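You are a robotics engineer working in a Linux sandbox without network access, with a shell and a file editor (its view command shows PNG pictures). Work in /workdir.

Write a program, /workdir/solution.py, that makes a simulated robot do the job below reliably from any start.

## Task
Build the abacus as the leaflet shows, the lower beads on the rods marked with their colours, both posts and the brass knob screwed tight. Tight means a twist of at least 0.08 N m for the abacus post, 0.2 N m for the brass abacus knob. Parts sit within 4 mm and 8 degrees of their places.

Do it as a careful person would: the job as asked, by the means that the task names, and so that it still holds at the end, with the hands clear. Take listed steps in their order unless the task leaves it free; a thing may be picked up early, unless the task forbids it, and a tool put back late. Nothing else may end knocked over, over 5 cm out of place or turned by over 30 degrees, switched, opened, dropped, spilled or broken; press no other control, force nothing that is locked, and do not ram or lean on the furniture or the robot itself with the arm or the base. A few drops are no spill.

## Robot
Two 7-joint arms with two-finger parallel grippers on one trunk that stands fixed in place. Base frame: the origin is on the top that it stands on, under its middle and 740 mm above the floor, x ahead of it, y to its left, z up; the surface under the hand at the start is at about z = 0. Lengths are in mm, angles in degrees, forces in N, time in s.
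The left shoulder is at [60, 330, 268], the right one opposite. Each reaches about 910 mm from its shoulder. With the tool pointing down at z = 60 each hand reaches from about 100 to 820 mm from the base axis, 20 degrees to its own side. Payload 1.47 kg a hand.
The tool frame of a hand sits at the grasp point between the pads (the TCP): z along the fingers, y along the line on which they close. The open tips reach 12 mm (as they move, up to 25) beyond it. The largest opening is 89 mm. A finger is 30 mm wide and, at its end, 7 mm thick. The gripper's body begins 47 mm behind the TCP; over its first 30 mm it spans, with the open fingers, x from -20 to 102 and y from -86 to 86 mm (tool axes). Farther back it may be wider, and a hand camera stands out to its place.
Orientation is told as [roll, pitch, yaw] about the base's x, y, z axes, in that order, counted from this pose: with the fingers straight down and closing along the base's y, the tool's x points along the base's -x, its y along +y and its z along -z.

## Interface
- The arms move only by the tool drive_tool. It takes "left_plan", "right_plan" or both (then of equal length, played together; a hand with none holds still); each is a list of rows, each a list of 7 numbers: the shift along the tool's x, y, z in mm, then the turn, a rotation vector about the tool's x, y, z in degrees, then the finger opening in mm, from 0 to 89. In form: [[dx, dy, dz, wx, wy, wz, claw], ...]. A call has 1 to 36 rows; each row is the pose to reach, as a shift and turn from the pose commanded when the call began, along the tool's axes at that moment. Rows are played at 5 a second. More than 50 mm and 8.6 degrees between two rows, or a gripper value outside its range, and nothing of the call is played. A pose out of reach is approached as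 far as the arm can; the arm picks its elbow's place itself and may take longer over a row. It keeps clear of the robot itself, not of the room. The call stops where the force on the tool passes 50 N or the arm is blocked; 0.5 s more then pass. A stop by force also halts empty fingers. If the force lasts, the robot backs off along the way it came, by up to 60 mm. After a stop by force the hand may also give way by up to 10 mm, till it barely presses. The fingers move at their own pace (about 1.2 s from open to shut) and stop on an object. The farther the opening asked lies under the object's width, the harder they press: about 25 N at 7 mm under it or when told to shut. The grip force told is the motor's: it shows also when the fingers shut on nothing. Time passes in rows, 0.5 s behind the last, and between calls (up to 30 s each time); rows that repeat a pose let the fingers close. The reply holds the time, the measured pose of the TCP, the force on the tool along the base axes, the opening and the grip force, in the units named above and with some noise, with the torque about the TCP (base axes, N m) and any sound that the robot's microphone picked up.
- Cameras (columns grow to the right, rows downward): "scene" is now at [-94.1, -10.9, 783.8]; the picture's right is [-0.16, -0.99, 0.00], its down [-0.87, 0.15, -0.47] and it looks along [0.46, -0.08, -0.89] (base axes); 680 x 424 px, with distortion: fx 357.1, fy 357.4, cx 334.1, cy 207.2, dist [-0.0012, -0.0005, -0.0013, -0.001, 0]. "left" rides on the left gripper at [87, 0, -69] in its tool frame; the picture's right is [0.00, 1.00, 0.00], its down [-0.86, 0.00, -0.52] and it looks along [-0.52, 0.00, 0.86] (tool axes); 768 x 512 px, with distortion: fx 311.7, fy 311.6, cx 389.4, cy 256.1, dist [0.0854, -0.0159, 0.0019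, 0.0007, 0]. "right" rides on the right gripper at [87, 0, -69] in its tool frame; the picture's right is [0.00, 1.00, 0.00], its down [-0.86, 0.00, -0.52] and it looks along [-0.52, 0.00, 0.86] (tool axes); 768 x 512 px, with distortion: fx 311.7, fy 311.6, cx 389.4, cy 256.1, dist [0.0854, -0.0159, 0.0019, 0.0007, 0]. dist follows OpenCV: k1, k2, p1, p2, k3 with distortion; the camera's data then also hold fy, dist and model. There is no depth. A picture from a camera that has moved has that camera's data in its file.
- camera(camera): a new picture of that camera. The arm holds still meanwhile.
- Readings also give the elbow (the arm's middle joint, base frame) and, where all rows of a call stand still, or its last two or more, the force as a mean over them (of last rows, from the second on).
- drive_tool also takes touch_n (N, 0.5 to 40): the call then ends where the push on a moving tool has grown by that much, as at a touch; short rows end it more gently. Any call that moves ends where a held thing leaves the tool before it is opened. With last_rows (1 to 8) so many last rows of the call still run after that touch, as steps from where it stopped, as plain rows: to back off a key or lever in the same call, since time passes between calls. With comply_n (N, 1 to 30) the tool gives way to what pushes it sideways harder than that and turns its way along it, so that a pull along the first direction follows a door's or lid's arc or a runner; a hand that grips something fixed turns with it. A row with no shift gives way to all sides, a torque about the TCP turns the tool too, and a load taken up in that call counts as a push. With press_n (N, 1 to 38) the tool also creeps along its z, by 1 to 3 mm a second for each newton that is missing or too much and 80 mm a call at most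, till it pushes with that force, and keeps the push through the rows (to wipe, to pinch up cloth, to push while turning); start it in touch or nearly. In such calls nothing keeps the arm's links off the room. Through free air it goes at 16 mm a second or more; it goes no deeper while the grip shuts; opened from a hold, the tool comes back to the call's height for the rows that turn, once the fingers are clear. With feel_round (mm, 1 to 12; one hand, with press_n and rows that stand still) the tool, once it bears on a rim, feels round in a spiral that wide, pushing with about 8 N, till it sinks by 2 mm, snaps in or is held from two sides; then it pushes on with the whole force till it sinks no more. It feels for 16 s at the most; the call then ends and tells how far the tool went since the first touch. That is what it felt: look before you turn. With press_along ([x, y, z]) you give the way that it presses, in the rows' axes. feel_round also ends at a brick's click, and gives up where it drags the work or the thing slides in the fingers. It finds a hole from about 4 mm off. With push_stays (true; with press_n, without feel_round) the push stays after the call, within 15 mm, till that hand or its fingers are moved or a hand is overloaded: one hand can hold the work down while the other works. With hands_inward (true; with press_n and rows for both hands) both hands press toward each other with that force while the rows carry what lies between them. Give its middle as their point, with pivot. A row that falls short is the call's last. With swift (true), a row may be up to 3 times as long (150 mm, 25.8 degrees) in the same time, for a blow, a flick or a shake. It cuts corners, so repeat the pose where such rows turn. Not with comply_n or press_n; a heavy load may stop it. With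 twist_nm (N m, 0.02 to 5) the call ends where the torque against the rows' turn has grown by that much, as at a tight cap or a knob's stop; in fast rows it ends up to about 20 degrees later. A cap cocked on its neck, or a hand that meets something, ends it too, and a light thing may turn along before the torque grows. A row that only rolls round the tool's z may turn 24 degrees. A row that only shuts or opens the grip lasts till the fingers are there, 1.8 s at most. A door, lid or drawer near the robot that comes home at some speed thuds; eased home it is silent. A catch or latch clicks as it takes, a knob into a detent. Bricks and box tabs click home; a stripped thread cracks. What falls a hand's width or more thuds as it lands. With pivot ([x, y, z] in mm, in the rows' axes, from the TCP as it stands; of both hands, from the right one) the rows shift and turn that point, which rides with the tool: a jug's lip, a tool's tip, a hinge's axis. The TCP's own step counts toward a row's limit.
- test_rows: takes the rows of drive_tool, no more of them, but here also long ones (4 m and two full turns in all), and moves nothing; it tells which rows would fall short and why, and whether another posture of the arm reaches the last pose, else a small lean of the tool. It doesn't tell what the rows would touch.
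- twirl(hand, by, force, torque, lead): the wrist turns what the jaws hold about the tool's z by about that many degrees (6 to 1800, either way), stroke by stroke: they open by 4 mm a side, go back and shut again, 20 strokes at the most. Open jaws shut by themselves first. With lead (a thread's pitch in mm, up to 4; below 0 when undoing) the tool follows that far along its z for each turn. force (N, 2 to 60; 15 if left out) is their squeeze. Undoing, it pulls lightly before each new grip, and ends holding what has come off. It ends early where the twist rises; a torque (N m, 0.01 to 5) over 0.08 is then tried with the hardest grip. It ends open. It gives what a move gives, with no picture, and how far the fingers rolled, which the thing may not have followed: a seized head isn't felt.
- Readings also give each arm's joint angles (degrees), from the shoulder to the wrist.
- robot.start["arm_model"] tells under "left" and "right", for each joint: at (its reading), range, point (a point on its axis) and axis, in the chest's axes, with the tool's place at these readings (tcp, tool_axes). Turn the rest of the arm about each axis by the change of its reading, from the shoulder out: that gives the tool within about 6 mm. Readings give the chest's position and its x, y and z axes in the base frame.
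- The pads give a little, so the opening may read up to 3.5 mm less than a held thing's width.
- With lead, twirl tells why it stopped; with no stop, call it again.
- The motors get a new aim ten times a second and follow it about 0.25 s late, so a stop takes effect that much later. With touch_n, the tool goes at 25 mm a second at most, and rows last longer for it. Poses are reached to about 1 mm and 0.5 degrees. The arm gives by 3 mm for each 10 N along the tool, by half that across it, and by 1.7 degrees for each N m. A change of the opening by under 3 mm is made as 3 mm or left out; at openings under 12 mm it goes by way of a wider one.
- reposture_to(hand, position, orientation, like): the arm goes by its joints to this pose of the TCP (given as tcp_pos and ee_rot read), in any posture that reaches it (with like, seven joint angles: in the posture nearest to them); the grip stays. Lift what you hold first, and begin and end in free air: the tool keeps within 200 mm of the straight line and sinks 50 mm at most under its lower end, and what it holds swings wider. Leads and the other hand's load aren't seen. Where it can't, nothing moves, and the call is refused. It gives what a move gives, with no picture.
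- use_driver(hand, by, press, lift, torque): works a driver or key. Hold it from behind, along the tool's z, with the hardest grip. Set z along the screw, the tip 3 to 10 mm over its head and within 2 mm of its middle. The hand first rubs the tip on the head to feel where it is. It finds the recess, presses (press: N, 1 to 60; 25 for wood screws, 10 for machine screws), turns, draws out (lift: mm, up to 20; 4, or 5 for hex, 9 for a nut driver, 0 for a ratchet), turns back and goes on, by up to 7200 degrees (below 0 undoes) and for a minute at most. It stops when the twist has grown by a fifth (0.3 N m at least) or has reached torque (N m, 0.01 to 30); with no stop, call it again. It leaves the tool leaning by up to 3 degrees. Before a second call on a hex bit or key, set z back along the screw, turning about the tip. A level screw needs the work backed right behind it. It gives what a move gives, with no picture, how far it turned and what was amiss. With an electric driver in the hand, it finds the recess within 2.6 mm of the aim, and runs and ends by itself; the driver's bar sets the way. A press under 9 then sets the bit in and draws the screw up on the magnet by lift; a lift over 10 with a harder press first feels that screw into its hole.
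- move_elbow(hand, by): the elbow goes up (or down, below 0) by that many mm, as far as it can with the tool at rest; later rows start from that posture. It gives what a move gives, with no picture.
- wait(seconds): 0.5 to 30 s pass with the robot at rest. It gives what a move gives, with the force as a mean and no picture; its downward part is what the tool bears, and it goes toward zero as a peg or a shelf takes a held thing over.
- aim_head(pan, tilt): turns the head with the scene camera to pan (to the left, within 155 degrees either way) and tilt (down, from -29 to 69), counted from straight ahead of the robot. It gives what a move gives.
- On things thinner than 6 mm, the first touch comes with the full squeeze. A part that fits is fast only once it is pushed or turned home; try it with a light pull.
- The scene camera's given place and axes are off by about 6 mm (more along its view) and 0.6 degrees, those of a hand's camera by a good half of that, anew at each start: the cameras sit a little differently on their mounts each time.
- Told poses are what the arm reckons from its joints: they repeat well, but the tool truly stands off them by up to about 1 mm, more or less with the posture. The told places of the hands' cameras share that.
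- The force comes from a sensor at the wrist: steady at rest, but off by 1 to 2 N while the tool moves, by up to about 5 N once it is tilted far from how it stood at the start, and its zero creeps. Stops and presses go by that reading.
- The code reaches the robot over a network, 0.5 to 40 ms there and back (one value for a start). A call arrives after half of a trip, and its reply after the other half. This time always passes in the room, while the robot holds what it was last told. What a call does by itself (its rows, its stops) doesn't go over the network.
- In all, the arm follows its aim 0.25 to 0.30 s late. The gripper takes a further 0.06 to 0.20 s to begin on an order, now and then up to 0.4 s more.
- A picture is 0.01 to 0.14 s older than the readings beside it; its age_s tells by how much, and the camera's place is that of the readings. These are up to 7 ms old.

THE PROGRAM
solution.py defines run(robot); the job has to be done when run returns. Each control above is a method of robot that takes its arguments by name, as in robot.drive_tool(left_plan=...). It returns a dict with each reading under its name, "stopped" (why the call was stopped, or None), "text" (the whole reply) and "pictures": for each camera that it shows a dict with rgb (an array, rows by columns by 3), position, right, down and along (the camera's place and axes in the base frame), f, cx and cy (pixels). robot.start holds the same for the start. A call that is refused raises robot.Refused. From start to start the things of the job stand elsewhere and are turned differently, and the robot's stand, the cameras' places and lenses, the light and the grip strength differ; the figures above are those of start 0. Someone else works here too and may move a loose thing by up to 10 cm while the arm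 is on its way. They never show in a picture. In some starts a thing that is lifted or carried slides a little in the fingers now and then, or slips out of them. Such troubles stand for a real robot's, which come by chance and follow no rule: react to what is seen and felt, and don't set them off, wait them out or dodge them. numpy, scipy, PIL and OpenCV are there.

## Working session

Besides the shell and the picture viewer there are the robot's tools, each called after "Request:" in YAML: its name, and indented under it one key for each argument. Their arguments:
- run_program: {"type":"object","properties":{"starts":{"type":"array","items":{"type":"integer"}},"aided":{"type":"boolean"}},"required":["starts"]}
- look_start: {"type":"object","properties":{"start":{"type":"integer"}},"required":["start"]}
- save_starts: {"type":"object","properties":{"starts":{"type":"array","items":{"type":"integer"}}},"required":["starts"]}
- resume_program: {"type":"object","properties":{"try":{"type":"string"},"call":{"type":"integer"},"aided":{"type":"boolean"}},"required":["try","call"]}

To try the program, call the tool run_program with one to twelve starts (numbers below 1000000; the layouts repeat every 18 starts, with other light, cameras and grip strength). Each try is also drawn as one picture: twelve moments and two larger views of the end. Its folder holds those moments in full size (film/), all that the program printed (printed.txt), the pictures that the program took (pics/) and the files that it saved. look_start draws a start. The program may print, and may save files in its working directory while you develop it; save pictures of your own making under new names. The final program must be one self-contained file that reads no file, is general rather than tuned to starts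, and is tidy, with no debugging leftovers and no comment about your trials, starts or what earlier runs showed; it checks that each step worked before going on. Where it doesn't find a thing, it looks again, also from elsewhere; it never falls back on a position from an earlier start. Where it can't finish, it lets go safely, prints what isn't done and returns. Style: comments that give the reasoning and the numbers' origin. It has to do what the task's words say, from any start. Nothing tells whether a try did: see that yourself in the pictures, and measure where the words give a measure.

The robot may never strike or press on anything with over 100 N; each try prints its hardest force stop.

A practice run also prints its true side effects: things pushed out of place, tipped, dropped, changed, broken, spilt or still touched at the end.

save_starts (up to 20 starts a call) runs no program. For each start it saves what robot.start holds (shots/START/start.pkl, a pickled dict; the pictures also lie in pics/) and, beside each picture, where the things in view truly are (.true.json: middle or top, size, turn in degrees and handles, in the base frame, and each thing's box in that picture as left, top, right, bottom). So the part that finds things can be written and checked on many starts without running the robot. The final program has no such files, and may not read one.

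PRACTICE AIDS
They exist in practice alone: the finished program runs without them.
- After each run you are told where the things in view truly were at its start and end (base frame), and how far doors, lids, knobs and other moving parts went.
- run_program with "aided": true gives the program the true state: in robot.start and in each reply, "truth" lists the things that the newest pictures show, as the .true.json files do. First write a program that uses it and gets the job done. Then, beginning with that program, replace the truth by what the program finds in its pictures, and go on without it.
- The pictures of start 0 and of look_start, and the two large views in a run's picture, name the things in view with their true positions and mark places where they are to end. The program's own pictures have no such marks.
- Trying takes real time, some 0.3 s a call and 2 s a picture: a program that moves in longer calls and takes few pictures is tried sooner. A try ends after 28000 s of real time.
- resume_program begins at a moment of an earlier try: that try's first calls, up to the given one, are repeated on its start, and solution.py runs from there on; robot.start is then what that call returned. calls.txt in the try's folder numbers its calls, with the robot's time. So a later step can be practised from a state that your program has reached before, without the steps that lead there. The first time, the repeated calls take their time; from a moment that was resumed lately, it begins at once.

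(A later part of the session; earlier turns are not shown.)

```bash
cd /workdir && awk '$1>118 && $1<160' runs/036_start27/log.txt | cut -c1-190; echo; awk '$1>50 && $1<100' runs/036_start31/log.txt | grep -v "observe\|fit calib" | cut -c1-190; echo;  awk '$1>835 && $1<890' runs/036_start31/log.txt | grep -v "observe\|fit calib" | cut -c1-190
```

```text
  127.7   drive_* l [573.3, 240.4, 43.5] [0.1, -0.1, 60.0] g0.0 F[0.2, 0.0, 1.6] q[9, 25, 1, 116, -1, 38, -110]  STOP stopped in row 28 (left hand): the force on the tool changed by as much 
  131.3   drive_* l [531.0, 282.8, 43.5] [0.1, -0.1, 60.0] g0.0 F[0.5, -0.1, 0.8] q[6, 18, 0, 128, 0, 34, -114]    
  132.7   drive_  l [530.1, 283.0, 123.7] [0.0, -0.2, 60.0] g0.0 F[0.5, -0.2, 0.7] q[5, 8, 1, 125, 0, 46, -114]    
  133.7   PIC 16 left drag
  133.7 observe: 3 shown of 11 (3.1s)
  133.7 PRINT drag green 0 [574.0, 240.0, 0.0] lean 0 -> False 0 [531.0, 283.0, 0.0] pic 16
  133.7 best_grip: green [571.8 241.3   0. ][0. 0. 0.] ev 0.8 left cost -232 len 240.0 [571.8 241.3  56.5][ 0.  0. 30.] (1.7s)
  140.0   drive_  l [572.0, 241.3, 116.5] [-0.1, 0.4, 29.8] g0.0 F[0.5, -0.2, 0.6] q[4, 17, 6, 114, -2, 49, -139]    
  141.1   PIC 17 left pick
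  141.1 observe: 3 shown of 11 (3.7s)
  141.1 best_grip: green [572.2 241.8   0. ][0. 0. 0.] ev 1.6 left cost -233 len 240.0 [572.2 241.8  56.5][ 0.  0. 30.] (1.8s)
  152.8   drive_* l [573.1, 241.4, 43.5] [-0.1, -0.2, 30.0] g0.0 F[0.3, 0.0, 1.5] q[5, 25, 5, 117, -4, 38, -138]  STOP stopped in row 28 (left hand): the force on the tool changed by as much
  156.6   drive_* l [530.2, 284.1, 43.3] [-0.2, -0.2, 30.0] g0.0 F[0.3, -0.1, 0.8] q[0, 18, 5, 128, -3, 34, -142]    
  158.0   drive_  l [529.6, 284.1, 124.0] [-0.2, -0.3, 30.1] g0.0 F[0.3, 0.2, 0.9] q[0, 8, 6, 126, -1, 46, -143]    
  159.1   PIC 18 left drag
  159.1 observe: 3 shown of 11 (3.3s)
  159.1 PRINT drag green 0 [572.0, 242.0, 0.0] lean 0 -> False 0 [529.0, 284.0, 0.0] pic 18
  159.1 best_grip: green [571.4 241.8   0. ][0. 0. 0.] ev 0.7 left cost -230 len 240.0 [571.4 241.8  56.5][  0.   0. 105.] (1.8s)

   51.6   repost  r [343.3, -89.9, 289.7] [-0.1, 0.0, 85.2] g88.7 F[-0.1, 0.2, 0.0] q[42, -21, -2, 128, -1, 73, 136]    
   52.6   PIC 10 right calibrate
   52.6 fit_base: 0.78 (0.1s)
   52.6 fit_base: 0.78 (0.1s)
   52.6 fit_base: 0.78 (0.1s)
   52.6 fit_base: 0.78 (0.1s)
   52.6 find_base: True [343.4 -90.    0. ][  0.    0.  -79.9] (0.3s)
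   52.6 survey: [('blue', 147, 134, 3.5), ('red', 150, 62, 4.7), ('red', 38, 132, 2.9), ('beam', 369, 137, 5.5), ('yellow', 222, 187, 3.4), ('blue', 219, 310, 3.1), ('green', 85, 29, 3.7), (
   52.6 best_grip: green [  42.  -125.2    0. ][0. 0. 0.] ev 6.2 left cost 27 len 240.0 [  42.  -125.2   26.5][  0.   0. -45.] (0.5s)
   65.8   drive_  l [326.7, 330.1, 1082.3] [179.8, 65.2, -0.4] g50.0 F[-1.8, 4.7, 1.2] q[4, -9, -2, 34, -2, 41, 1]    
   67.9   repost  r [533.0, -158.4, 707.1] [-55.2, 18.4, 122.7] g88.7 F[0.1, 0.2, -0.2] q[20, -15, 0, 81, 0, 57, 67]    
   70.0   repost  r [326.5, -329.5, 1081.8] [179.8, 65.1, -0.4] g88.7 F[0.6, 0.6, -1.4] q[1, -10, 0, 35, -1, 40, 0]    
   73.5   repost  l [248.5, 155.5, 547.9] [0.0, -0.1, 0.5] g50.0 F[0.5, -0.1, 0.2] q[42, -25, 0, 85, 0, 120, -137]    
   75.4   repost  l [41.3, -124.8, 265.9] [-0.1, 0.1, -44.9] g50.0 F[0.3, -0.2, 0.1] q[44, -6, 47, 115, 5, 69, -136]    
   76.4   PIC 11 left pick
   76.4 best_grip: green [ 380.8 -301.7    0. ][0. 0. 0.] ev 5.2 right cost 11 len 240.0 [ 380.8 -301.7   26.5][   0.    0. -105.] (0.1s)
   78.1   drive_  r [326.4, -330.0, 1081.9] [180.0, 65.0, -0.2] g50.0 F[0.5, 0.0, -1.4] q[1, -10, 0, 35, -1, 40, 0]    
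   80.0   repost  l [246.6, 152.8, 547.9] [-0.4, -0.1, 0.0] g50.0 F[0.1, 0.3, -0.1] q[44, -25, 0, 85, 0, 120, -136]    
   83.4   repost  l [327.2, 329.8, 1081.8] [-179.8, 64.9, 0.1] g50.0 F[-1.5, 4.3, 0.6] q[4, -10, -2, 36, -3, 40, 1]    
   86.4   repost  r [380.4, -302.0, 266.3] [0.0, 0.0, -105.0] g50.0 F[-0.2, 0.4, 0.0] q[6, -30, -1, 139, 0, 72, -70]    
   87.4   PIC 12 right pick
   87.4 best_grip: green [ 380.1 -301.9    0. ][0. 0. 0.] ev 6.1 right cost 4 len 240.0 [ 380.1 -301.9   26.5][   0.    0. -105.] (0.1s)
   89.1   drive_  r [380.0, -302.0, 86.6] [-0.2, -0.1, -105.0] g50.0 F[-0.3, 0.5, -0.1] q[6, -14, -1, 158, 0, 36, -70]    
   90.1   PIC 13 right pick
   90.1 best_grip: green [ 380.3 -301.4    0. ][0. 0. 0.] ev 6.7 right cost 2 len 240.0 [ 380.3 -301.4   26.5][   0.    0. -105.] (0.2s)
   90.1   test_rows every row is in reach
   91.5   drive_* r [380.6, -301.7, 86.3] [0.0, -0.1, -105.0] g50.0 F[-0.3, 0.2, 0.1] q[6, -14, -1, 158, -1, 36, -69]  STOP stopped in row 3 (right hand): the force on the tool changed by as
   91.5 PRINT Trying again: the fingers met something on their way down
   93.3   drive_  r [379.6, -302.0, 266.0] [0.1, 0.1, -105.0] g50.0 F[0.2, 0.2, -1.1] q[7, -31, -1, 139, -1, 72, -69]    
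   94.3   PIC 14 right recover
   94.3 best_grip: green [ 380.3 -301.4    0. ][0. 0. 0.] ev 7.6 left cost 14 len 120.0 [ 380.3 -301.4   26.5][ 0.  0. 75.] (0.2s)
   97.8   repost  r [327.3, -329.6, 1081.9] [179.7, 65.1, -0.3] g50.0 F[1.1, 0.0, -1.1] q[-1, -10, 0, 35, 0, 40, 0]    

  836.0   PIC 75 right put_down
  840.4   drive_  r [308.3, 102.0, 56.8] [-0.1, 50.1, -150.2] g35.7 F[0.8, -0.2, -0.2] q[59, 16, 8, 138, -119, 34, 148]    
  842.9   drive_* r [328.5, 113.2, 38.2] [0.0, 50.1, -150.2] g35.7 F[0.7, 0.1, -0.5] q[58, 21, 7, 133, -123, 34, 150]    
  844.1   drive_  r [328.5, 113.3, 38.3] [0.0, 50.1, -150.2] g45.2 F[1.0, 0.2, 0.3] q[60, 21, 5, 133, -123, 33, 150]    
  846.2   drive_  r [169.8, 21.3, 192.5] [0.1, 49.9, -149.8] g45.2 F[0.9, -0.2, 0.0] q[76, -31, 13, 163, -67, 38, 111]    
  846.2 best_grip: blue [339.8 119.7   0. ][   0.     0.  -150.2] ev 2.0 right cost 5 len 240.0 [339.8 119.7  26.5][  0.   0. 150.] (0.2s)
  847.5   drive_  r [169.9, 21.4, 192.4] [0.1, 49.9, -149.8] g50.3 F[0.8, -0.3, 0.0] q[76, -30, 13, 163, -67, 38, 111]    
  849.7   repost  r [340.2, 119.5, 266.2] [0.2, 0.2, 150.2] g50.3 F[0.7, 0.2, -0.2] q[61, 10, -4, 98, 0, 72, 88]    
  850.7   PIC 76 right pick
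  850.7 best_grip: blue [335.3 119.9   0. ][0. 0. 0.] ev 2.9 right cost 3 len 240.0 [335.3 119.9  26.5][  0.   0. 120.] (0.2s)
  855.0   drive_  r [335.9, 120.0, 86.9] [0.2, -0.1, 120.1] g50.3 F[0.8, 0.8, 0.2] q[59, 21, -1, 114, 1, 45, 118]    
  856.0   PIC 77 right pick
  856.0 best_grip: blue [335.3 119.8   0. ][0. 0. 0.] ev 3.7 right cost 1 len 240.0 [335.3 119.8  26.5][  0.   0. 120.] (0.2s)
  856.0   test_rows every row is in reach
  865.6   drive_* r [335.7, 120.3, 34.5] [-0.3, -0.1, 120.2] g50.3 F[0.5, 0.5, 0.7] q[59, 27, -1, 115, 1, 37, 118]  STOP stopped in row 14 (right hand): the force on the tool changed by as m
  865.6 PRINT Trying again: the fingers met something on their way down
  867.8   drive_  r [334.7, 119.5, 267.0] [-0.3, -0.2, 120.2] g50.3 F[0.4, 0.7, -0.1] q[59, 9, 0, 99, 0, 71, 118]    
  868.8   PIC 78 right recover
  868.8 best_grip: blue [335.3 119.8   0. ][0. 0. 0.] ev 4.6 right cost 3 len 240.0 [335.3 119.8  26.5][ 0.  0. 90.] (0.2s)
  874.9   drive_  r [335.3, 119.3, 266.2] [0.0, 0.2, 89.9] g50.3 F[0.2, 0.5, -0.4] q[60, 10, -2, 98, 0, 72, 148]    
  876.0   PIC 79 right pick
  876.0 best_grip: blue [335.3 119.8   0. ][0. 0. 0.] ev 5.4 right cost 3 len 240.0 [335.3 119.8  26.5][ 0.  0. 90.] (0.2s)
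  880.9   drive_  r [335.1, 120.5, 86.5] [0.1, 0.2, 90.1] g50.3 F[0.2, 0.0, 0.0] q[59, 22, -1, 114, 0, 45, 148]    
  882.0   PIC 80 right pick
  882.0 best_grip: blue [335.1 119.8   0. ][0. 0. 0.] ev 6.2 right cost 1 len 240.0 [335.1 119.8  26.5][ 0.  0. 90.] (0.2s)
  882.0   test_rows every row is in reach
  889.3   drive_* r [335.1, 120.1, 34.6] [-0.1, 0.1, 90.1] g50.3 F[0.6, 0.5, 0.3] q[60, 27, -1, 115, 0, 38, 148]  STOP stopped in row 13 (right hand): the force on the tool changed by as muc
  889.3 PRINT Trying again: the fingers met something on their way down
```

```bash
cd /workdir && ls && cat mk.sh && wc -l src/* && diff -ru tmp/src_034 src | head -500
```

```text
dev
mk.sh
pics
runs
shots
solution.py
src
start0
tmp
#!/bin/bash
# mk.sh dev | final
cd /workdir
python3 - <<'P'
parts=[open(f'src/{n}.py').read().strip('\n') for n in 'a_geom b_vision b2_parts c_arm c2_bench d_hand e_job'.split()]
open('solution.py','w').write('\n\n\n'.join(parts)+'\n')
P
[ "$1" = dev ] && cat dev/logwrap.py $2 >> solution.py
python3 -c "import ast;ast.parse(open('solution.py').read())"; wc -l solution.py
   150 src/a_geom.py
   128 src/b2_parts.py
   255 src/b_vision.py
   285 src/c2_bench.py
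   120 src/c_arm.py
   292 src/d_hand.py
   681 src/e_job.py
  1911 total
diff -ru tmp/src_034/b_vision.py src/b_vision.py
--- tmp/src_034/b_vision.py	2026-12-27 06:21:10.610337191 +0000
+++ src/b_vision.py	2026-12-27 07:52:39.796917170 +0000
@@ -136,6 +136,19 @@
                 total += (normals[:, 1] ** 2).sum()
         return found / total
 
+    def crispness(self, pieces, pose):
+        """How much more the colour changes across the outline than just beside it, from 0 to 1."""
+        found, total = 0, 1e-6
+        for vertices, _ in pieces:
+            points, pixels, normals = self.outline(vertices, pose)
+            if len(points):
+                colours = self.sample(self.soft, pixels[:, None] + np.arange(-4.5, 5, 3)[:, None] * normals[:, None])
+                inner, across, outer = norm(np.diff(colours, axis=1)).T
+                seen = self.shows(pixels, pose(points)[:, 2] + 1)
+                found += seen @ ramp(across - np.maximum(inner, outer), 0, 30)
+                total += seen.sum()
+        return found / total
+
     def shows_hole(self, point):
         """Whether a level face has a hole about here: a spot far darker than all of a ring of 6.5 round it."""
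         spots = point + np.array([(x, y, 0) for x in range(-4, 5) for y in range(-4, 5)])
diff -ru tmp/src_034/c2_bench.py src/c2_bench.py
--- tmp/src_034/c2_bench.py	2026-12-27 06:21:10.610362011 +0000
+++ src/c2_bench.py	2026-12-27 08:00:00.172403252 +0000
@@ -74,6 +74,11 @@
         self.leaflet = leaflet or self.leaflet
         return top is not None and leaflet is not None
 
+    def refine_leaflet(self, views):
+        """The head's camera places it only to about 15."""
+        for reach in (14, 6) if self.leaflet else ():
+            self.leaflet = fit([(corners(LEAFLET), 'white')], self.leaflet, views, [20, 20, 0, 0, 0, 2], reach)[0]
+
     def trunk(self, margin):
         solids = Solids().add(Pose(), MAST, margin)
         for shoulder in self.shoulders:
@@ -120,12 +125,23 @@
         pose, half = self.table
         return (np.abs(pose.inv()(point)[..., :2]) < half - inset).all(-1)
 
+    def ways_out(self, part):
+        """Shifts of 60 over the table for a cornered part, the roomiest first."""
+        shifts = np.array([60 * rot(z=angle)[0] for angle in range(0, 360, 15)])
+        paths = part.level(10 * UP) + shifts[:, None] * np.linspace(.1, 1, 10)[:, None]
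+        room = Solids(self.obstacles(but=part).items + self.trunk(0).items).distance(paths).clip(max=45).mean(1)
+        return [shifts[k] for k in np.argsort(-room)[:8] if self.on_table(paths[k, -1], 40)]
+
     def fit_base(self, view, pose, reach):
         """The base's pose from one view, starting nearby, and how well that view bears it out."""
         view = view.behind((kind, pose @ seat) for kind, seat in self.built)
         caught, support, _ = fit(PLATE_PIECES, pose, [view], ON_TABLE, reach)
         bars = [[(seat(piece), None) for piece, _ in SHAPES[kind].lines] for kind, seat in self.built if kind in BARS]
-        pose, whole = best_fit(sum(bars, PLATE_PIECES + ROD_PIECES), (caught, pose), [view], ON_TABLE, 3)
+        pieces = sum(bars, PLATE_PIECES + ROD_PIECES)
+        # Seen along its length, the rim of its shadow can pass for its end, but is less crisp.
+        starts = pose, caught, caught @ flat(-6, 0), caught @ flat(6, 0)
+        pose, whole = max((fit(pieces, start, [view], ON_TABLE, 3)[:2] for start in starts),
+                          key=lambda pair: pair[1] * view.crispness(pieces, pair[0]))
         if self.base is None:       # only the labels tell its ends apart
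             return pose, (support + fit(PLATE_PIECES[1:], pose, [view], np.zeros(6), 2)[1]) / 2
         if bars:                    # the upper one hides much of the rest, so it counts for half
@@ -157,14 +173,17 @@
             return sum(v.sample(v.tones[colour], v.project((self.base @ label[0])(spots))[None]).mean() for v in views)
         return max(itertools.permutations(COLOURS[:3]), key=lambda order: sum(map(shown, LABELS, order)))
 
-    def is_propped(self, kind, pose):
-        """Whether something lies under a long part, where that is raised off the table."""
+    def can_lie(self, kind, pose):
+        """No part lies within the base, and where a long one is raised off the table, something lies under it."""
         props = Solids(self.abacus(0).items + self.furniture(0).items)
+        if props.distance(pose([SHAPES[kind].stencil[3][0] * UP]))[0] < 6:
+            return False
         for part in self.loose:
             if part.kind != kind:
                 props.add(part.pose, part.shape.prisms, 0)
         underside = pose(np.outer(np.linspace(-90, 90, 37), [1, 0, 0]))
-        return props.distance(underside[underside[:, 2] > 8]).min(initial=99) < 10
+        return (not SHAPES[kind].long or pose.tilt > 45
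+                or props.distance(underside[underside[:, 2] > 8]).min(initial=99) < 10)
 
     def fit_part(self, view, kind, start, scale):
         """A loose part's pose and support.  scale: mm per pixel."""
@@ -178,8 +197,7 @@
         if kind == 'knob' and view.shows_hole(pose(KNOB_HEIGHT * UP)):
             return pose @ Pose(KNOB_HEIGHT * UP, rot(y=180)), support
         fits = [(askew, better) for askew, better in TUMBLES[kind].fits(start, view, reach)
-                if better > max(.65, support + TUMBLES[kind].margin)
-                and (not shape.long or askew.tilt > 45 or self.is_propped(kind, askew))]
+                if better > max(.65, support + TUMBLES[kind].margin) and self.can_lie(kind, askew)]
         return max(fits, key=lambda pair: pair[1], default=(pose, support))
 
     def detect(self, view, kinds, centre, span, target=None):
@@ -195,7 +213,8 @@
                           range(0, 180, 6) if long else (0,), .3)[:10]
             if target is not None and target.kind == kind:      # gloss may hide it from the scan
                 shifts = (0, -6, 6) if kind == 'post' else (0,)
-                starts += [(.75, flat(*target.level.p[:2] + shift, target.pose.yaw))
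+                height = PLATE_TOP * (fell and plate.distance(target.level.p[None])[0] < 0)
+                starts += [(.75, flat(*target.level.p[:2] + shift, target.pose.yaw, height))
                            for shift in itertools.product(shifts, shifts)]
             if kind == 'fallen':        # the scan does not tell its ends apart
                 starts = [(.7, pose @ flat(shift, 0, turn)) for score, pose in starts if score > .6
@@ -210,7 +229,8 @@
                 if steep < .33 or not self.on_table(pose.p, 30 if long else 10):
                     continue
                 # What has fallen may lie on the base's plate, nearer to the camera.
-                rise = (fell and plate.distance(middle[None])[0] < 0) * PLATE_TOP * way / way[2]
+                on_plate = fell and plate.distance(middle[None])[0] < 0
+                rise = on_plate * (PLATE_TOP - pose.p[2]) * way / way[2]
                 if screens.hide(view.pose.p, middle + rise):
                     continue
                 scale = norm(way) / view.focal[0]
@@ -219,7 +239,7 @@
                     continue
                 # Any long dark edge fits a lying post, and a label half fits a bead, so these need more support.
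                 doubtful = kind == 'fallen' and not (target and target.pose.near(pose, 8, 4))
-                enough = 1.5 if rise.any() else 1.35 if kind in BARS else 1.15
+                enough = 1.5 if on_plate else 1.35 if kind in BARS else 1.15
                 if support > (.68 if doubtful else .5) and support + score > enough:
                     support -= TUMBLES[kind].margin if long and pose.tilt > 1 else 0    # flat fits from other starts
                     found.append(Part(kind, pose, view.error + scale / steep, support + score - 1))
diff -ru tmp/src_034/e_job.py src/e_job.py
--- tmp/src_034/e_job.py	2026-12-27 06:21:10.610419381 +0000
+++ src/e_job.py	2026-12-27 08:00:00.173308852 +0000
@@ -32,10 +32,11 @@
 FINGER_ROOM = 7         # between an open finger and the part that it goes down beside
 CLOSE_LOOK = 60         # the last look at a part is from this far before the grip
 
-# Grips as the tool's yaw, its tilt and its shift along the pads.  From a ready one the part can be
-# mounted.  An awkward one, for a part close to something tall, only serves to bring it to a better place.
+# Grips as the tool's yaw, its tilt, its shift along the pads and how far it sinks.  From a ready one the part
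+# can be mounted.  An awkward one, for a part close to something tall, only serves to bring it to a better place.
 ALL_ROUND, EITHER_WAY = range(0, 360, 15), (0, 180)
-LEANS = [(0, 0), (-15, 0), (-26, 0), (-32, -6), (-32, -11), (20, 0), (35, 0), (50, 0), (50, 5), (65, 0)]
+LEANS = [(0, 0), (-15, 0), (-26, 0), (-32, -6), (-32, -11), (20, 0), (35, 0), (50, 0), (50, 5), (65, 0),
+         (65, 6), (-26, -17, 3), (-20, -19, 2)]     # these three reach a bead that lies against the mounted ones
 READY = dict.fromkeys(SHAPES, [(yaw, 0, 0) for yaw in ALL_ROUND])
 AWKWARD = dict.fromkeys(SHAPES, [(yaw, *lean) for yaw in ALL_ROUND for lean in LEANS])
 READY.update(dict.fromkeys(BARS, [(yaw, 0, 0) for yaw in EITHER_WAY]))
@@ -47,15 +48,19 @@
 AWKWARD['askew'] = [(yaw + off, *lean) for yaw in EITHER_WAY for off in range(-45, 46, 15) for lean in LEANS]
 AWKWARD['on edge'] = [(yaw, 0, shift) for yaw in EITHER_WAY for shift in (0, -40, 40)]
 AWKWARD['upturned'] = [(yaw, tilt, 0) for yaw in ALL_ROUND for tilt in (50, 65)]
+# Where no grip is clear, the shut finger tips may still get just above a part, to drag it into the open.
+ON_TOP = dict.fromkeys(READY, [(yaw, tilt, 0, -30) for yaw in ALL_ROUND for tilt in (0, -15, -26, 20, 35, 50)])
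+ON_TOP['post'] = []
+Grip = namedtuple('Grip', Approach._fields + ('claw',))
 
 
-def grip_pose(kind, yaw=0, tilt=0, shift=0):
+def grip_pose(kind, yaw=0, tilt=0, shift=0, sink=0):
     """The tool in a part's axes.  A tilted finger dips with one corner, so it takes the part there."""
     a = np.radians(tilt)
     depth = 8 / (np.cos(a) + abs(np.sin(a)))
     contact = [-np.sign(tilt) * (15 - depth), 0, 24.5 - depth]
     R = DOWN @ rot(y=tilt)
-    return flat(0, 0, yaw) @ Pose([shift, 0, SHAPES[kind].hold - 16.5] - R @ contact, R)
+    return flat(0, 0, yaw) @ Pose([shift, 0, SHAPES[kind].hold - 16.5 - sink] - R @ contact, R)
 
 
 def ready_held(kind):
@@ -186,6 +191,7 @@
                     views, close = list(self.head_views()), []
         if not close:
             raise Unfinished('no hand gets a good look at the base')
+        self.bench.refine_leaflet(close)
         self.todo = [('post', flat(x, 0, z=POST_SEAT)) for x in POST_HOLES]
         for colour, x in zip(self.bench.label_colours(close), RODS):
             self.todo += [(colour, flat(x, 0, z=STRIP_TOP + k * BEAD_HEIGHT)) for k in range(4)]
@@ -199,22 +205,22 @@
     def grips(self, hand, part, choices, swivels):
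         """The ways to grip a part.  Its sight from the camera must be free for the last look."""
         goals, costs = [], []
-        for yaw, tilt, shift in choices[part.attitude]:
-            goal = part.level @ grip_pose(part.kind, yaw, tilt, shift)
+        for yaw, tilt, shift, *sink in choices[part.attitude]:
+            goal = part.level @ grip_pose(part.kind, yaw, tilt, shift, *sink)
             if not any(goal.near(x, 4, 5) for x in self.refused):
                 goals.append(goal)
-                costs.append(abs(tilt) / 2 + abs(shift) * 36 / part.shape.stencil[0]
+                costs.append(abs(tilt) / 2 + abs(shift) * 36 / part.shape.stencil[0] + 8 * sum(sink)
                              + 30 * sum(goal.near(x, 30, 25) for x in self.refused)
                              + 90 * abs(goal.R[:, 1] @ part.pose.R[:, 2])       # closing would twist it
                              + (tipping(part, goal)[0] if part.attitude != part.kind else 0))
         if not goals:
             return []
-        room = self.bench.obstacles(but=part)
-        ways = hand.approaches(goals, costs, hand_balls(part.shape.width + 2 * FINGER_ROOM), room, swivels=swivels)
+        claw = 0 if choices is ON_TOP else part.shape.width + 2 * FINGER_ROOM
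+        ways = hand.approaches(goals, costs, hand_balls(claw), self.bench.obstacles(but=part), swivels=swivels)
         screens = Solids(self.bench.trunk(8).items + self.bench.abacus(8).items + self.bench.furniture(0).items)
         seen = part.level((part.shape.hold - 12) * UP)
-        return [way._replace(cost=way.cost + 25 * sum(screens.hide(backed(way.goal, back)(MOUNT.p), seen)
-                                                      for back in (CLOSE_LOOK, way.length)))
+        return [Grip(way.cost + 25 * sum(screens.hide(backed(way.goal, back)(MOUNT.p), seen)
+                                         for back in (CLOSE_LOOK, way.length)), *way[1:], claw)
                 for way in sorted(ways, key=lambda way: way.cost)[:16]]
 
     def best_grip(self, builders):
@@ -222,7 +228,7 @@
 
         builders: for each kind of part that would do, the hands that can mount it.
         """
-        for choices, swivels in ((READY, [0]), (READY, SWIVELS), (AWKWARD, SWIVELS)):
+        for choices, swivels in ((READY, [0]), (READY, SWIVELS), (AWKWARD, SWIVELS), (ON_TOP, SWIVELS)):
             found = [(way.cost + 12 / (.3 + part.evidence), part, way)
                      for part in self.bench.loose if part.kind in builders
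                      for hand in (builders[part.kind] if choices is READY else self.hands)
@@ -241,12 +247,15 @@
                 shown = []
                 continue
             hand, high, low = way.hand, backed(way.goal, way.length), backed(way.goal, CLOSE_LOOK)
+            if hand.claw != way.claw:
+                hand.set_claw(way.claw)
             if part in shown and hand.pose.near(low, 20, 20):
-                if self.grasp(part, way):
+                if not way.claw:
+                    shown = self.drag(part, way)
+                elif self.grasp(part, way):
                     return hand
                 continue
             hand.other.travel(PARK)
-            hand.set_claw(part.shape.width + 2 * FINGER_ROOM)
             on_its_way = part in shown and any(hand.pose.near(x, 70, 50) for x in (high, low))
             try:    # from high up a post shows only its end
                 hand.go(low if on_its_way or part.kind == 'post' else high, way.q, part)
@@ -301,6 +310,19 @@
         hand.leave()
         return True
 
+    def drag(self, part, way):
+        """Rests the shut finger tips on a cornered part and slides it out; returns the parts that show then."""
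+        hand = way.hand
+        self.refused.append(way.goal)
+        end = hand.first_clear([way.goal.moved(shift) for shift in self.bench.ways_out(part)], hand.q, part)
+        if end and hand.feel(way.goal, way.goal.moved(-22 * UP), step=3) and hand.pose.near(way.goal, 22, 3):
+            start = hand.pose.p
+            hand.feel(hand.order.moved(end.p - way.goal.p), step=4, touch=15)
+            part.pose = part.pose.moved((hand.pose.p - start) * [1, 1, 0])
+        hand.exit = backed(hand.order, CLOSE_LOOK + 20)
+        hand.leave()
+        return self.observe(self.rig.picture(hand), part.level.p, part)
+
     def free_spots(self, hand, builders):
         """Near and roomy places on the table, in easy reach (310 to 570) of this hand and of a building one."""
         spots = np.stack(np.meshgrid(np.arange(100, 700, 40.), np.arange(-600, 600, 40.), [0.]), -1).reshape(-1, 3)
@@ -462,12 +484,14 @@
             hand.line(aim.moved((meet + 10) * UP) @ held.inv())
             unloaded = hand.reading('force')
             for height in (meet + 4, bottom):       # the wrist's slight tilt, as measured, is made up for
-                if hand.feel(Pose(aim(height * UP) - hand.pose.R @ held.p, hand.order.R),
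-                             step=4 if kind in COLOURS + ('beam',) else 2.5, touch=10 if kind in COLOURS else 5):
+                met = hand.feel(Pose(aim(height * UP) - hand.pose.R @ held.p, hand.order.R),
+                                step=4 if kind in COLOURS + ('beam',) else 2.5, touch=10 if kind in COLOURS else 5)
+                if met:
                     break
             if not hand.holds():
                 raise Setback(f'the {kind} part has left the fingers')
-            if hand.underside() < home:
+            astray = kind in THREADS and not met        # its thread would have stopped it
+            if hand.underside() < home and not astray:
                 return
             if kind in BARS and hand.underside() < meet - 6 and self.ease_down(hand, unloaded):
                 return
@@ -475,6 +499,8 @@
             if kind in THREADS and hand.reading('force')[2] < unloaded[2] - 2:      # its thread has taken hold
                 return hand.line(hand.order.moved(-2.5 * UP))
             hand.line(hand.order.moved((meet + 10 - hand.underside()) * UP))
+            if astray:
+                break
         raise Setback(f'the {kind} part does not go on')
 
     def straddle(self, hand, kind, seat, roll):
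@@ -511,18 +537,23 @@
         for _ in range(turn // 220 + 6):
             self.straddle(hand, kind, seat, -110)       # nearer to the wrist's stops the elbow would swing aside
             stuck = hand.twirl(by=220, torque=.06, lead=1)
+            if 'hold nothing' in stuck:
+                break
             turned += self.rig.readings['fingers rolled']
             if turned > turn * (.7 if stuck else 1.15) and self.clinch(hand, kind, seat):
                 return hand.leave()
         raise Setback(f'the {kind} does not get tight')
 
     def unscrew(self, hand, kind, seat):
-        """Takes a started part off its seat again, and holds it."""
+        """Takes a started part off its seat again and holds it, unless it has fallen off."""
         with contextlib.suppress(Setback):
             hand.line(backed(hand.pose, max(seat.p[2] + SHAPES[kind].hold - hand.pose.p[2], 0)))
             for _ in range(THREADS[kind].turn // 220 + 6):
                 self.straddle(hand, kind, seat, 110)
-                if 'come off' in hand.twirl(by=-220, force=60, lead=-1):
+                ending = hand.twirl(by=-220, force=60, lead=-1)
+                if 'hold nothing' in ending:
+                    return self.bench.lost.add(kind)
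+                if 'come off' in ending:
                     hand.claw, hand.held = 0, ready_held(kind)
                     return
         raise Unfinished(f'the {kind} neither gets tight nor comes off')
```

```bash
cd /workdir && cat src/e_job.py | head -400
```

```text
# --------------------------------------------------------------------------------------- job

class Unfinished(Exception):
    """Something that the job needs is not to be found or not to be done."""


# Heights of a part's underside over the table while it goes on.  meet: it may first touch.
# home: below this it is on.  bottom: the tool goes no further.  Beads and the beam are let go
# where the palm is still 10 above the brass rod; they slide the rest of the way.
# play: how far off the part still finds its way on.
Fitting = namedtuple('Fitting', 'meet home bottom play')
FITTINGS = dict.fromkeys(COLOURS, Fitting(206, 176, 144, 2.))
FITTINGS['beam'] = Fitting(206, 165, 144, .5)                   # shoulders at 194 and 179 can catch it
FITTINGS['rail'] = Fitting(206, RAIL_SEAT + 7, RAIL_SEAT - 5, .5)   # it may have slid by a few mm in the fingers
FITTINGS['post'] = Fitting(STRIP_TOP, STRIP_TOP - 3.3, POST_SEAT, 1.)       # a thread starts about 5.5 below the rim
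FITTINGS['knob'] = Fitting(206, 203.3, KNOB_SEAT, 1.)

# turn: degrees from a thread's start to its seat.  twists: what the last strokes try for, in N m.
# They lie above the task's figures by more than the sensor's noise of 0.02, and fall where the pads slip.
Thread = namedtuple('Thread', 'turn twists')
THREADS = {'post': Thread(1450, (.14, .14, .13, .12, .11)), 'knob': Thread(2150, (.29, .29, .27, .25, .23))}
# So far below the grip on a post's neck, the tips reach 6 down its shaft and the palm clears the rods.
SHAFT_DEPTH = 33.5

# Shifts to try in a part's axes, in units of its play.  Its place is less certain along the pads (x).
SEARCH = np.array(sorted(((1.6 * x + .8 * abs(y), 1.4 * y) for x in range(-3, 4) for y in (-1, 0, 1)),
                         key=lambda shift: np.hypot(shift[0], 1.8 * shift[1]))[:15])

SWIVELS = (0, -30, 30, -60, 60)
ABOVE_RODS = 228
FINGER_ROOM = 7         # between an open finger and the part that it goes down beside
CLOSE_LOOK = 60         # the last look at a part is from this far before the grip

# Grips as the tool's yaw, its tilt, its shift along the pads and how far it sinks.  From a ready one the part
# can be mounted.  An awkward one, for a part close to something tall, only serves to bring it to a better place.
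ALL_ROUND, EITHER_WAY = range(0, 360, 15), (0, 180)
LEANS = [(0, 0), (-15, 0), (-26, 0), (-32, -6), (-32, -11), (20, 0), (35, 0), (50, 0), (50, 5), (65, 0),
         (65, 6), (-26, -17, 3), (-20, -19, 2)]     # these three reach a bead that lies against the mounted ones
READY = dict.fromkeys(SHAPES, [(yaw, 0, 0) for yaw in ALL_ROUND])
AWKWARD = dict.fromkeys(SHAPES, [(yaw, *lean) for yaw in ALL_ROUND for lean in LEANS])
READY.update(dict.fromkeys(BARS, [(yaw, 0, 0) for yaw in EITHER_WAY]))
AWKWARD.update(dict.fromkeys(BARS, list(itertools.product(EITHER_WAY, (0, -26, 35, 50), (0, -40, 40, -75, 75)))))
AWKWARD['post'] = READY['post']
READY['fallen'] = [(0, 50, 0)]      # once the post is upright, the tool leans by the other 40 degrees
AWKWARD['fallen'] = list(itertools.product(EITHER_WAY, (0, -15, -26, 20, 35, 50), (0, -25, 25, -50, 50, -65, 65)))
READY['askew'] = READY['upturned'] = READY['on edge'] = []
AWKWARD['askew'] = [(yaw + off, *lean) for yaw in EITHER_WAY for off in range(-45, 46, 15) for lean in LEANS]
AWKWARD['on edge'] = [(yaw, 0, shift) for yaw in EITHER_WAY for shift in (0, -40, 40)]
AWKWARD['upturned'] = [(yaw, tilt, 0) for yaw in ALL_ROUND for tilt in (50, 65)]
# Where no grip is clear, the shut finger tips may still get just above a part, to drag it into the open.
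ON_TOP = dict.fromkeys(READY, [(yaw, tilt, 0, -30) for yaw in ALL_ROUND for tilt in (0, -15, -26, 20, 35, 50)])
ON_TOP['post'] = []
Grip = namedtuple('Grip', Approach._fields + ('claw',))


def grip_pose(kind, yaw=0, tilt=0, shift=0, sink=0):
    """The tool in a part's axes.  A tilted finger dips with one corner, so it takes the part there."""
    a = np.radians(tilt)
    depth = 8 / (np.cos(a) + abs(np.sin(a)))
    contact = [-np.sign(tilt) * (15 - depth), 0, 24.5 - depth]
    R = DOWN @ rot(y=tilt)
    return flat(0, 0, yaw) @ Pose([shift, 0, SHAPES[kind].hold - 16.5 - sink] - R @ contact, R)


def ready_held(kind):
    """A part as it sits in a ready grip."""
    return Part(kind, grip_pose(kind, *READY[kind][0]).inv())


def tipping(part, grip):
    """How a part that lay askew is set down: with the tool leaning so that it drops flat when let go.

    Returns the tilt that is left to it, and the table below it in the tool's axes.  A knob that
    lay upside down only gets as far as its side, and is taken again.
    """
    def tilt(tool):
        angle = (tool @ grip.inv() @ part.pose).tilt
        return max(angle if part.kind == 'knob' else min(angle, 180 - angle), 25)       # a bead's ends are alike
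    leans = [rot(x=40)] if part.shape.long else [rot(y=lean) for lean in (20, -26, 35, 50, 58)]
    tool = min((Pose(R=DOWN @ lean) for lean in leans), key=tilt)
    x, y, z = (tool @ grip.inv() @ part.pose)(10 * UP)
    return tilt(tool), tool.inv() @ flat(x, y, z=z - 19)        # no rim is 19 from its middle


def cheapest(ways):
    return min(ways, key=lambda way: way.cost, default=None)


class Job:
    def __init__(self, robot):
        self.rig = Rig(robot)
        self.bench, self.hands = self.rig.bench, self.rig.hands
        self.todo = None        # (kind, seat in the base's axes) of what is still to be mounted
        self.refused = []       # grips on the present part that came to nothing

    # ---- looking

    def observe(self, view, around=None, target=None):
        kinds = {kind for kind, _ in self.todo}
        # From one view a standing post can pass for a lying one, so those in the stand are used up first.
        standing = any(part.kind == 'post' and part.evidence > 1 for part in self.bench.loose)
        if 'post' in kinds & self.bench.lost and not standing:
            kinds.add('fallen')
        self.bench.loose = [part for part in self.bench.loose if part.kind in kinds]
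        return self.bench.observe(view, sorted(kinds), around, target)

    def head_views(self, pans=(20, -20)):
        for hand in self.hands:
            hand.travel(LOOKOUT)
        for pan in pans:
            self.rig.call('aim_head', pan=pan, tilt=62)
            yield self.rig.picture()

    def hand_views(self):
        """From high up, all round each arm; then from further out and from between the arms."""
        for posture in (LOOKOUT, [0, 15, 0, 65, 0, 100, 0], [50, 0, 0, 90, 0, 90, 0]):
            for hand in self.hands:
                hand.other.travel(PARK)
                inward = -np.sign(hand.chain.shoulder[1]) * hand.chain.axes[0, 2]
                for roll in (-120, 0, 120):
                    with contextlib.suppress(Setback):
                        hand.travel(np.r_[inward * posture[0], posture[1:6], roll])
                        yield self.rig.picture(hand)

    def search(self, found):
        """Looks from ever more places until a view satisfies found; returns whether one did."""
        return any(map(found, itertools.chain(self.head_views(), self.hand_views())))

    def look_for_base(self):
        if not self.search(self.bench.find_base):
            raise Unfinished('the base is not to be found')

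    def look_for_part(self, kind, builders):
        """Grips that were given up on get another chance; so do parts, where no other is found."""
        self.refused = self.refused[-2:]
        for part in self.bench.loose:
            part.votes.clear()
        for _ in range(2):
            if self.search(lambda view: self.observe(view) and self.best_grip(builders)[0]):
                return
            self.bench.mirages = []
            self.bench.lost.add(kind)
        raise Unfinished(f'no {kind} part is to be found within reach')

    def calibrate(self, hand):
        """Finds the camera's true place on the tool; returns the views.

        While the hand points at the base and rolls, the mount's error turns with it and the base
        does not.  A hand that does not reach over the base leans towards it.
        """
        way = self.bench.base.p - hand.chain.shoulder
        facing = rot(z=np.degrees(np.arctan2(way[1], way[0])))
        q, reached = hand.chain.solve([backed(Pose(self.bench.base.p, facing @ rot(y=-lean) @ rot(x=180)), distance)
                                       for lean, distance in ((0, 290), (15, 290), (30, 300), (45, 340), (50, 450))])
        if not reached.any():
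            return []
        hand.other.travel(PARK)
        views = []
        for roll in (-135, -45, 45, 135):
            hand.travel(np.r_[q[reached][0, :6], roll])
            views.append(self.rig.picture(hand))
        if not any(map(self.bench.find_base, views)):
            raise Setback('the base is not under the hand')
        base, mount = self.bench.base, hand.mount
        for pieces, reach in ((PLATE_PIECES, 10), (PLATE_PIECES + ROD_PIECES, 5), (PLATE_PIECES + ROD_PIECES, 3)):
            base, support, step = fit(pieces, base, views, [5, 5, 0, 0, 0, 3], reach, [4, 4, 8, .5, .5, .3])
            mount = mount.nudged(step)
            for view in views:
                view.pose, view.error = view.pose.nudged(step), .5
        alone = [fit(pieces, base, [view], ON_TABLE, 3) for view in views]
        if support < .5 or not all(base.near(pose, 1, 1) and share > .3 for pose, share, _ in alone):
            raise Setback('the views of the base disagree')
        self.bench.base, hand.mount, hand.error = base, mount, .5
        return views

    def survey(self):
        """Finds the room, the base and the parts, and lists the leaflet's steps."""
        views = list(self.head_views())
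        if not self.bench.find_room(views):
            self.bench.find_room(list(self.head_views((40, 0, -40))))
        close = []
        for hand in self.hands:
            for _ in range(3):
                if not any(map(self.bench.find_base, views if not close else close[-1:])):
                    self.look_for_base()
                try:
                    close += self.calibrate(hand)
                    break
                except Setback:
                    views, close = list(self.head_views()), []
        if not close:
            raise Unfinished('no hand gets a good look at the base')
        self.bench.refine_leaflet(close)
        self.todo = [('post', flat(x, 0, z=POST_SEAT)) for x in POST_HOLES]
        for colour, x in zip(self.bench.label_colours(close), RODS):
            self.todo += [(colour, flat(x, 0, z=STRIP_TOP + k * BEAD_HEIGHT)) for k in range(4)]
        self.todo += [('beam', flat(0, 0, z=BEAM_SEAT))] + [('red', flat(x, 0, z=BEAM_SEAT + 12)) for x in RODS]
        self.todo += [('rail', flat(0, 0, z=RAIL_SEAT)), ('knob', flat(0, 0, z=KNOB_SEAT))]
        for view in views + close:
            self.observe(view)

    # ---- fetching

    def grips(self, hand, part, choices, swivels):
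        """The ways to grip a part.  Its sight from the camera must be free for the last look."""
        goals, costs = [], []
        for yaw, tilt, shift, *sink in choices[part.attitude]:
            goal = part.level @ grip_pose(part.kind, yaw, tilt, shift, *sink)
            if not any(goal.near(x, 4, 5) for x in self.refused):
                goals.append(goal)
                costs.append(abs(tilt) / 2 + abs(shift) * 36 / part.shape.stencil[0] + 8 * sum(sink)
                             + 30 * sum(goal.near(x, 30, 25) for x in self.refused)
                             + 90 * abs(goal.R[:, 1] @ part.pose.R[:, 2])       # closing would twist it
                             + (tipping(part, goal)[0] if part.attitude != part.kind else 0))
        if not goals:
            return []
        claw = 0 if choices is ON_TOP else part.shape.width + 2 * FINGER_ROOM
        ways = hand.approaches(goals, costs, hand_balls(claw), self.bench.obstacles(but=part), swivels=swivels)
        screens = Solids(self.bench.trunk(8).items + self.bench.abacus(8).items + self.bench.furniture(0).items)
        seen = part.level((part.shape.hold - 12) * UP)
        return [Grip(way.cost + 25 * sum(screens.hide(backed(way.goal, back)(MOUNT.p), seen)
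                                         for back in (CLOSE_LOOK, way.length)), *way[1:], claw)
                for way in sorted(ways, key=lambda way: way.cost)[:16]]

    def best_grip(self, builders):
        """The part and the way to grip it: ready in a hand that can mount it, else anyhow.

        builders: for each kind of part that would do, the hands that can mount it.
        """
        for choices, swivels in ((READY, [0]), (READY, SWIVELS), (AWKWARD, SWIVELS), (ON_TOP, SWIVELS)):
            found = [(way.cost + 12 / (.3 + part.evidence), part, way)
                     for part in self.bench.loose if part.kind in builders
                     for hand in (builders[part.kind] if choices is READY else self.hands)
                     for way in self.grips(hand, part, choices, swivels)]
            if found:
                return min(found, key=lambda x: x[0])[1:]
        return None, None

    def pick(self, kind, builders):
        """Goes to a part, looks from high and from close by, grips and lifts it; returns the hand."""
        shown = []
        for _ in range(14):
            part, way = self.best_grip(builders)
            if part is None:
                self.look_for_part(kind, builders)
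                shown = []
                continue
            hand, high, low = way.hand, backed(way.goal, way.length), backed(way.goal, CLOSE_LOOK)
            if hand.claw != way.claw:
                hand.set_claw(way.claw)
            if part in shown and hand.pose.near(low, 20, 20):
                if not way.claw:
                    shown = self.drag(part, way)
                elif self.grasp(part, way):
                    return hand
                continue
            hand.other.travel(PARK)
            on_its_way = part in shown and any(hand.pose.near(x, 70, 50) for x in (high, low))
            try:    # from high up a post shows only its end
                hand.go(low if on_its_way or part.kind == 'post' else high, way.q, part)
            except Setback as setback:
                print('Trying another grip:', setback)
                self.refused.append(way.goal)
                continue
            hand.exit = high
            shown = self.observe(self.rig.picture(hand), part.level.p, part)
            if part not in shown:
                self.refused.append(way.goal)
                self.bench.mirages.append(part)
                self.bench.loose = [x for x in self.bench.loose if x is not part]
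        raise Setback(f'no grip on a {kind} part')

    def sight(self, part, way):
        """Seen end-on, a post is placed well only across the line of sight: looks from two sides."""
        hand, low = way.hand, backed(way.goal, CLOSE_LOOK)
        views = [self.rig.picture(hand)]
        aside = hand.first_clear([low @ flat(0, 0, roll) for roll in (90, -90, 60, -60, 30, -30)], hand.q, part)
        if aside is not None:
            hand.line(aside)
            views.append(self.rig.picture(hand))
            hand.line(low)
        before, part.pose = part.pose, part.shape.fit(part.pose, views, [3, 3, 0, 0, 0, 0], 8)[0]
        return way._replace(goal=way.goal.moved(part.pose.p - before.p))

    def grasp(self, part, way):
        if part.kind == 'post':
            way = self.sight(part, way)
        hand = way.hand
        path = backed(way.goal, 45), way.goal
        self.refused.append(way.goal)       # should this fail, another grip is to be tried
        if 'fall short: row' in self.rig.robot.test_rows(**hand.plan(hand.rows(path, 45)))['text']:
            return False
        hand.feel(*path, step=5)
        if not hand.pose.near(way.goal, 3, 3):
            raise Setback('the fingers met something on their way down')
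        miss = hand.pose.inv()(way.goal.p) * [1, 0, 1]      # closing centres the part along y
        held = way.goal.inv() @ part.level
        if part.attitude != part.kind:
            held = tipping(part, way.goal)[1]
        elif part.kind != 'fallen':     # but for this one, a part's y may be taken to lie on the closing line
            held = held @ flat(0, 0, (held.inv() @ flat(0, 0, 90)).yaw - 90)
        hand.set_claw(0)
        hand.held = Part(part.kind, Pose(miss) @ held)
        hand.origin = part.pose
        self.bench.loose.remove(part)
        if not hand.holds():
            raise Setback(f'the fingers missed the {part.kind} part')
        self.refused.pop()
        hand.leave()
        return True

    def drag(self, part, way):
        """Rests the shut finger tips on a cornered part and slides it out; returns the parts that show then."""
        hand = way.hand
        self.refused.append(way.goal)
        end = hand.first_clear([way.goal.moved(shift) for shift in self.bench.ways_out(part)], hand.q, part)
        if end and hand.feel(way.goal, way.goal.moved(-22 * UP), step=3) and hand.pose.near(way.goal, 22, 3):
            start = hand.pose.p
            hand.feel(hand.order.moved(end.p - way.goal.p), step=4, touch=15)
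            part.pose = part.pose.moved((hand.pose.p - start) * [1, 1, 0])
        hand.exit = backed(hand.order, CLOSE_LOOK + 20)
        hand.leave()
        return self.observe(self.rig.picture(hand), part.level.p, part)

    def free_spots(self, hand, builders):
        """Near and roomy places on the table, in easy reach (310 to 570) of this hand and of a building one."""
        spots = np.stack(np.meshgrid(np.arange(100, 700, 40.), np.arange(-600, 600, 40.), [0.]), -1).reshape(-1, 3)
        spare = np.minimum(self.bench.obstacles().distance(spots + 10 * UP), self.bench.trunk(110).distance(spots))
        reach = np.array([np.abs(norm((spots - x.chain.shoulder)[:, :2]) - 440) for x in (hand, *builders)])
        strain = np.maximum(np.maximum(reach[0], reach[1:].min(0)) - 130, 0) + np.maximum(75 - spare, 0)
        costs = norm(spots - hand.pose.p) / 4 + 3 * strain + 1e4 * ~self.bench.on_table(spots, 110)
        return spots[np.argsort(costs)[np.r_[:8, 8:72:4]]]      # a leaning tool may need one further off

    def put_down(self, hand, builders):
        """Sets the held part where a building hand has a ready grip on it; a post goes back into the stand."""
        part, opened = hand.held, hand_balls(hand.held.shape.width + 10)
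        bulk = np.vstack([opened, hand.load()[:0 if part.kind == 'post' else None]])
        # Where the fingers reach below the part, it has to drop by that much.
        drop = .5 - min((part.pose.inv().carry(opened) @ [0, 0, 1, -1.2]).min(), 0)
        for _ in range(4):
            room = self.bench.obstacles()
            spots = [hand.origin.p] if part.kind == 'post' else self.free_spots(hand, builders)
            rests = [Pose(spot + drop * UP, rot(z=yaw)) for spot in spots for yaw in range(0, 360, 30)]
            regrips = [rest @ ready_held(part.kind).pose.inv() for rest in rests]
            fingers = hand_balls(part.shape.width + 2 * FINGER_ROOM)
            ranks = np.arange(len(rests)) // 12
            ready = [way.goal for x in builders for way in x.approaches(regrips, ranks, fingers, room)]
            costs = ranks + [40 * (regrip not in ready) for regrip in regrips]
            goals = [rest @ part.pose.inv() for rest in rests]
            way = cheapest(hand.approaches(goals, costs, bulk, room, 120, swivels=SWIVELS))
            if way is None:
                break
            high = backed(way.goal, way.length)
            hand.go(high, way.q)
            hand.exit = high
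            self.observe(hand.past_load(self.rig.picture(hand), 10), way.goal.p)
            if hand.clearance(way.q, bulk, self.bench.obstacles())[0] > 0:
                hand.line(backed(way.goal, 30))
                hand.feel(way.goal, step=3)
                rest = hand.pose @ part.pose
                if rest.p[2] > spots[0][2] + drop + 8:
                    raise Setback(f'the {part.kind} part meets something where it is to be put down')
                self.bench.loose.append(Part(part.kind, flat(*rest.p[:2], rest.yaw, spots[0][2]), 3, 2))
                return self.let_go(hand)
        raise Setback(f'no room to put the {part.kind} part down')

    @staticmethod
    def let_go(hand):
        hand.set_claw(hand.held.shape.width + 9)
        hand.held = None
        hand.leave()

    # ---- mounting

    def placing(self, hand, kind, seat, held):
        """The best way down to a seat, for a part that has this pose in the tool's axes."""
        # Fingers close across the row, clear of the neighbours.  Screwed parts stand higher, and
        # are seen best from before the row.  The camera should be on the side of the labels.
        bottom, screwed = FITTINGS[kind].bottom + 6, kind in THREADS
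        yaws = np.add.outer([0, 180], [0] if kind in BARS else [-34, -17, 0, 17, 34]).ravel() + 90 * screwed
        goals = [self.bench.base @ flat(seat.p[0], 0, yaw, bottom) @ held.inv() for yaw in yaws]
        length = max(30 * int(np.ceil((ABOVE_RODS - bottom) / 30)), 30)
        ways = hand.approaches(goals, -6 * np.sin(np.radians(yaws)), hand_balls(SHAPES[kind].width + 9),
                               self.bench.obstacles(), min(length, 120), length)
        return cheapest(way for way in ways if not screwed or hand.roll(way.q) < 30)    # room for the first turn

    @staticmethod
    def find_in_hand(hand, view):
        """Sees how the part sits in the fingers.  Where the view is poor, the grip stands as it was planned."""
        part = hand.held
        post = part.kind == 'post'      # the fingers hide most of it
        lines, free = POST_LINES if post else part.shape.lines, [3, .3 if post else 1, 3, 0, 1, 0]
        # Along the line of sight a post's outline tells less than the grip does.
        planned = {'post': [.4, .3, .7, 0, .05, 0], 'fallen': [3, .3, .1, 0, .05, 0]}.get(part.kind, free)
        pose, support = part.shape.fit(hand.pose @ part.pose, [view], planned, 14)
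        if support < .4:
            pose = hand.pose @ part.pose
        # Between flat pads it can only have slid along them or swung about the closing line.
        slips = [Pose([x, 0, z]) for x, z in itertools.product(np.linspace(-7.5, 7.5, 7), repeat=2)]
```

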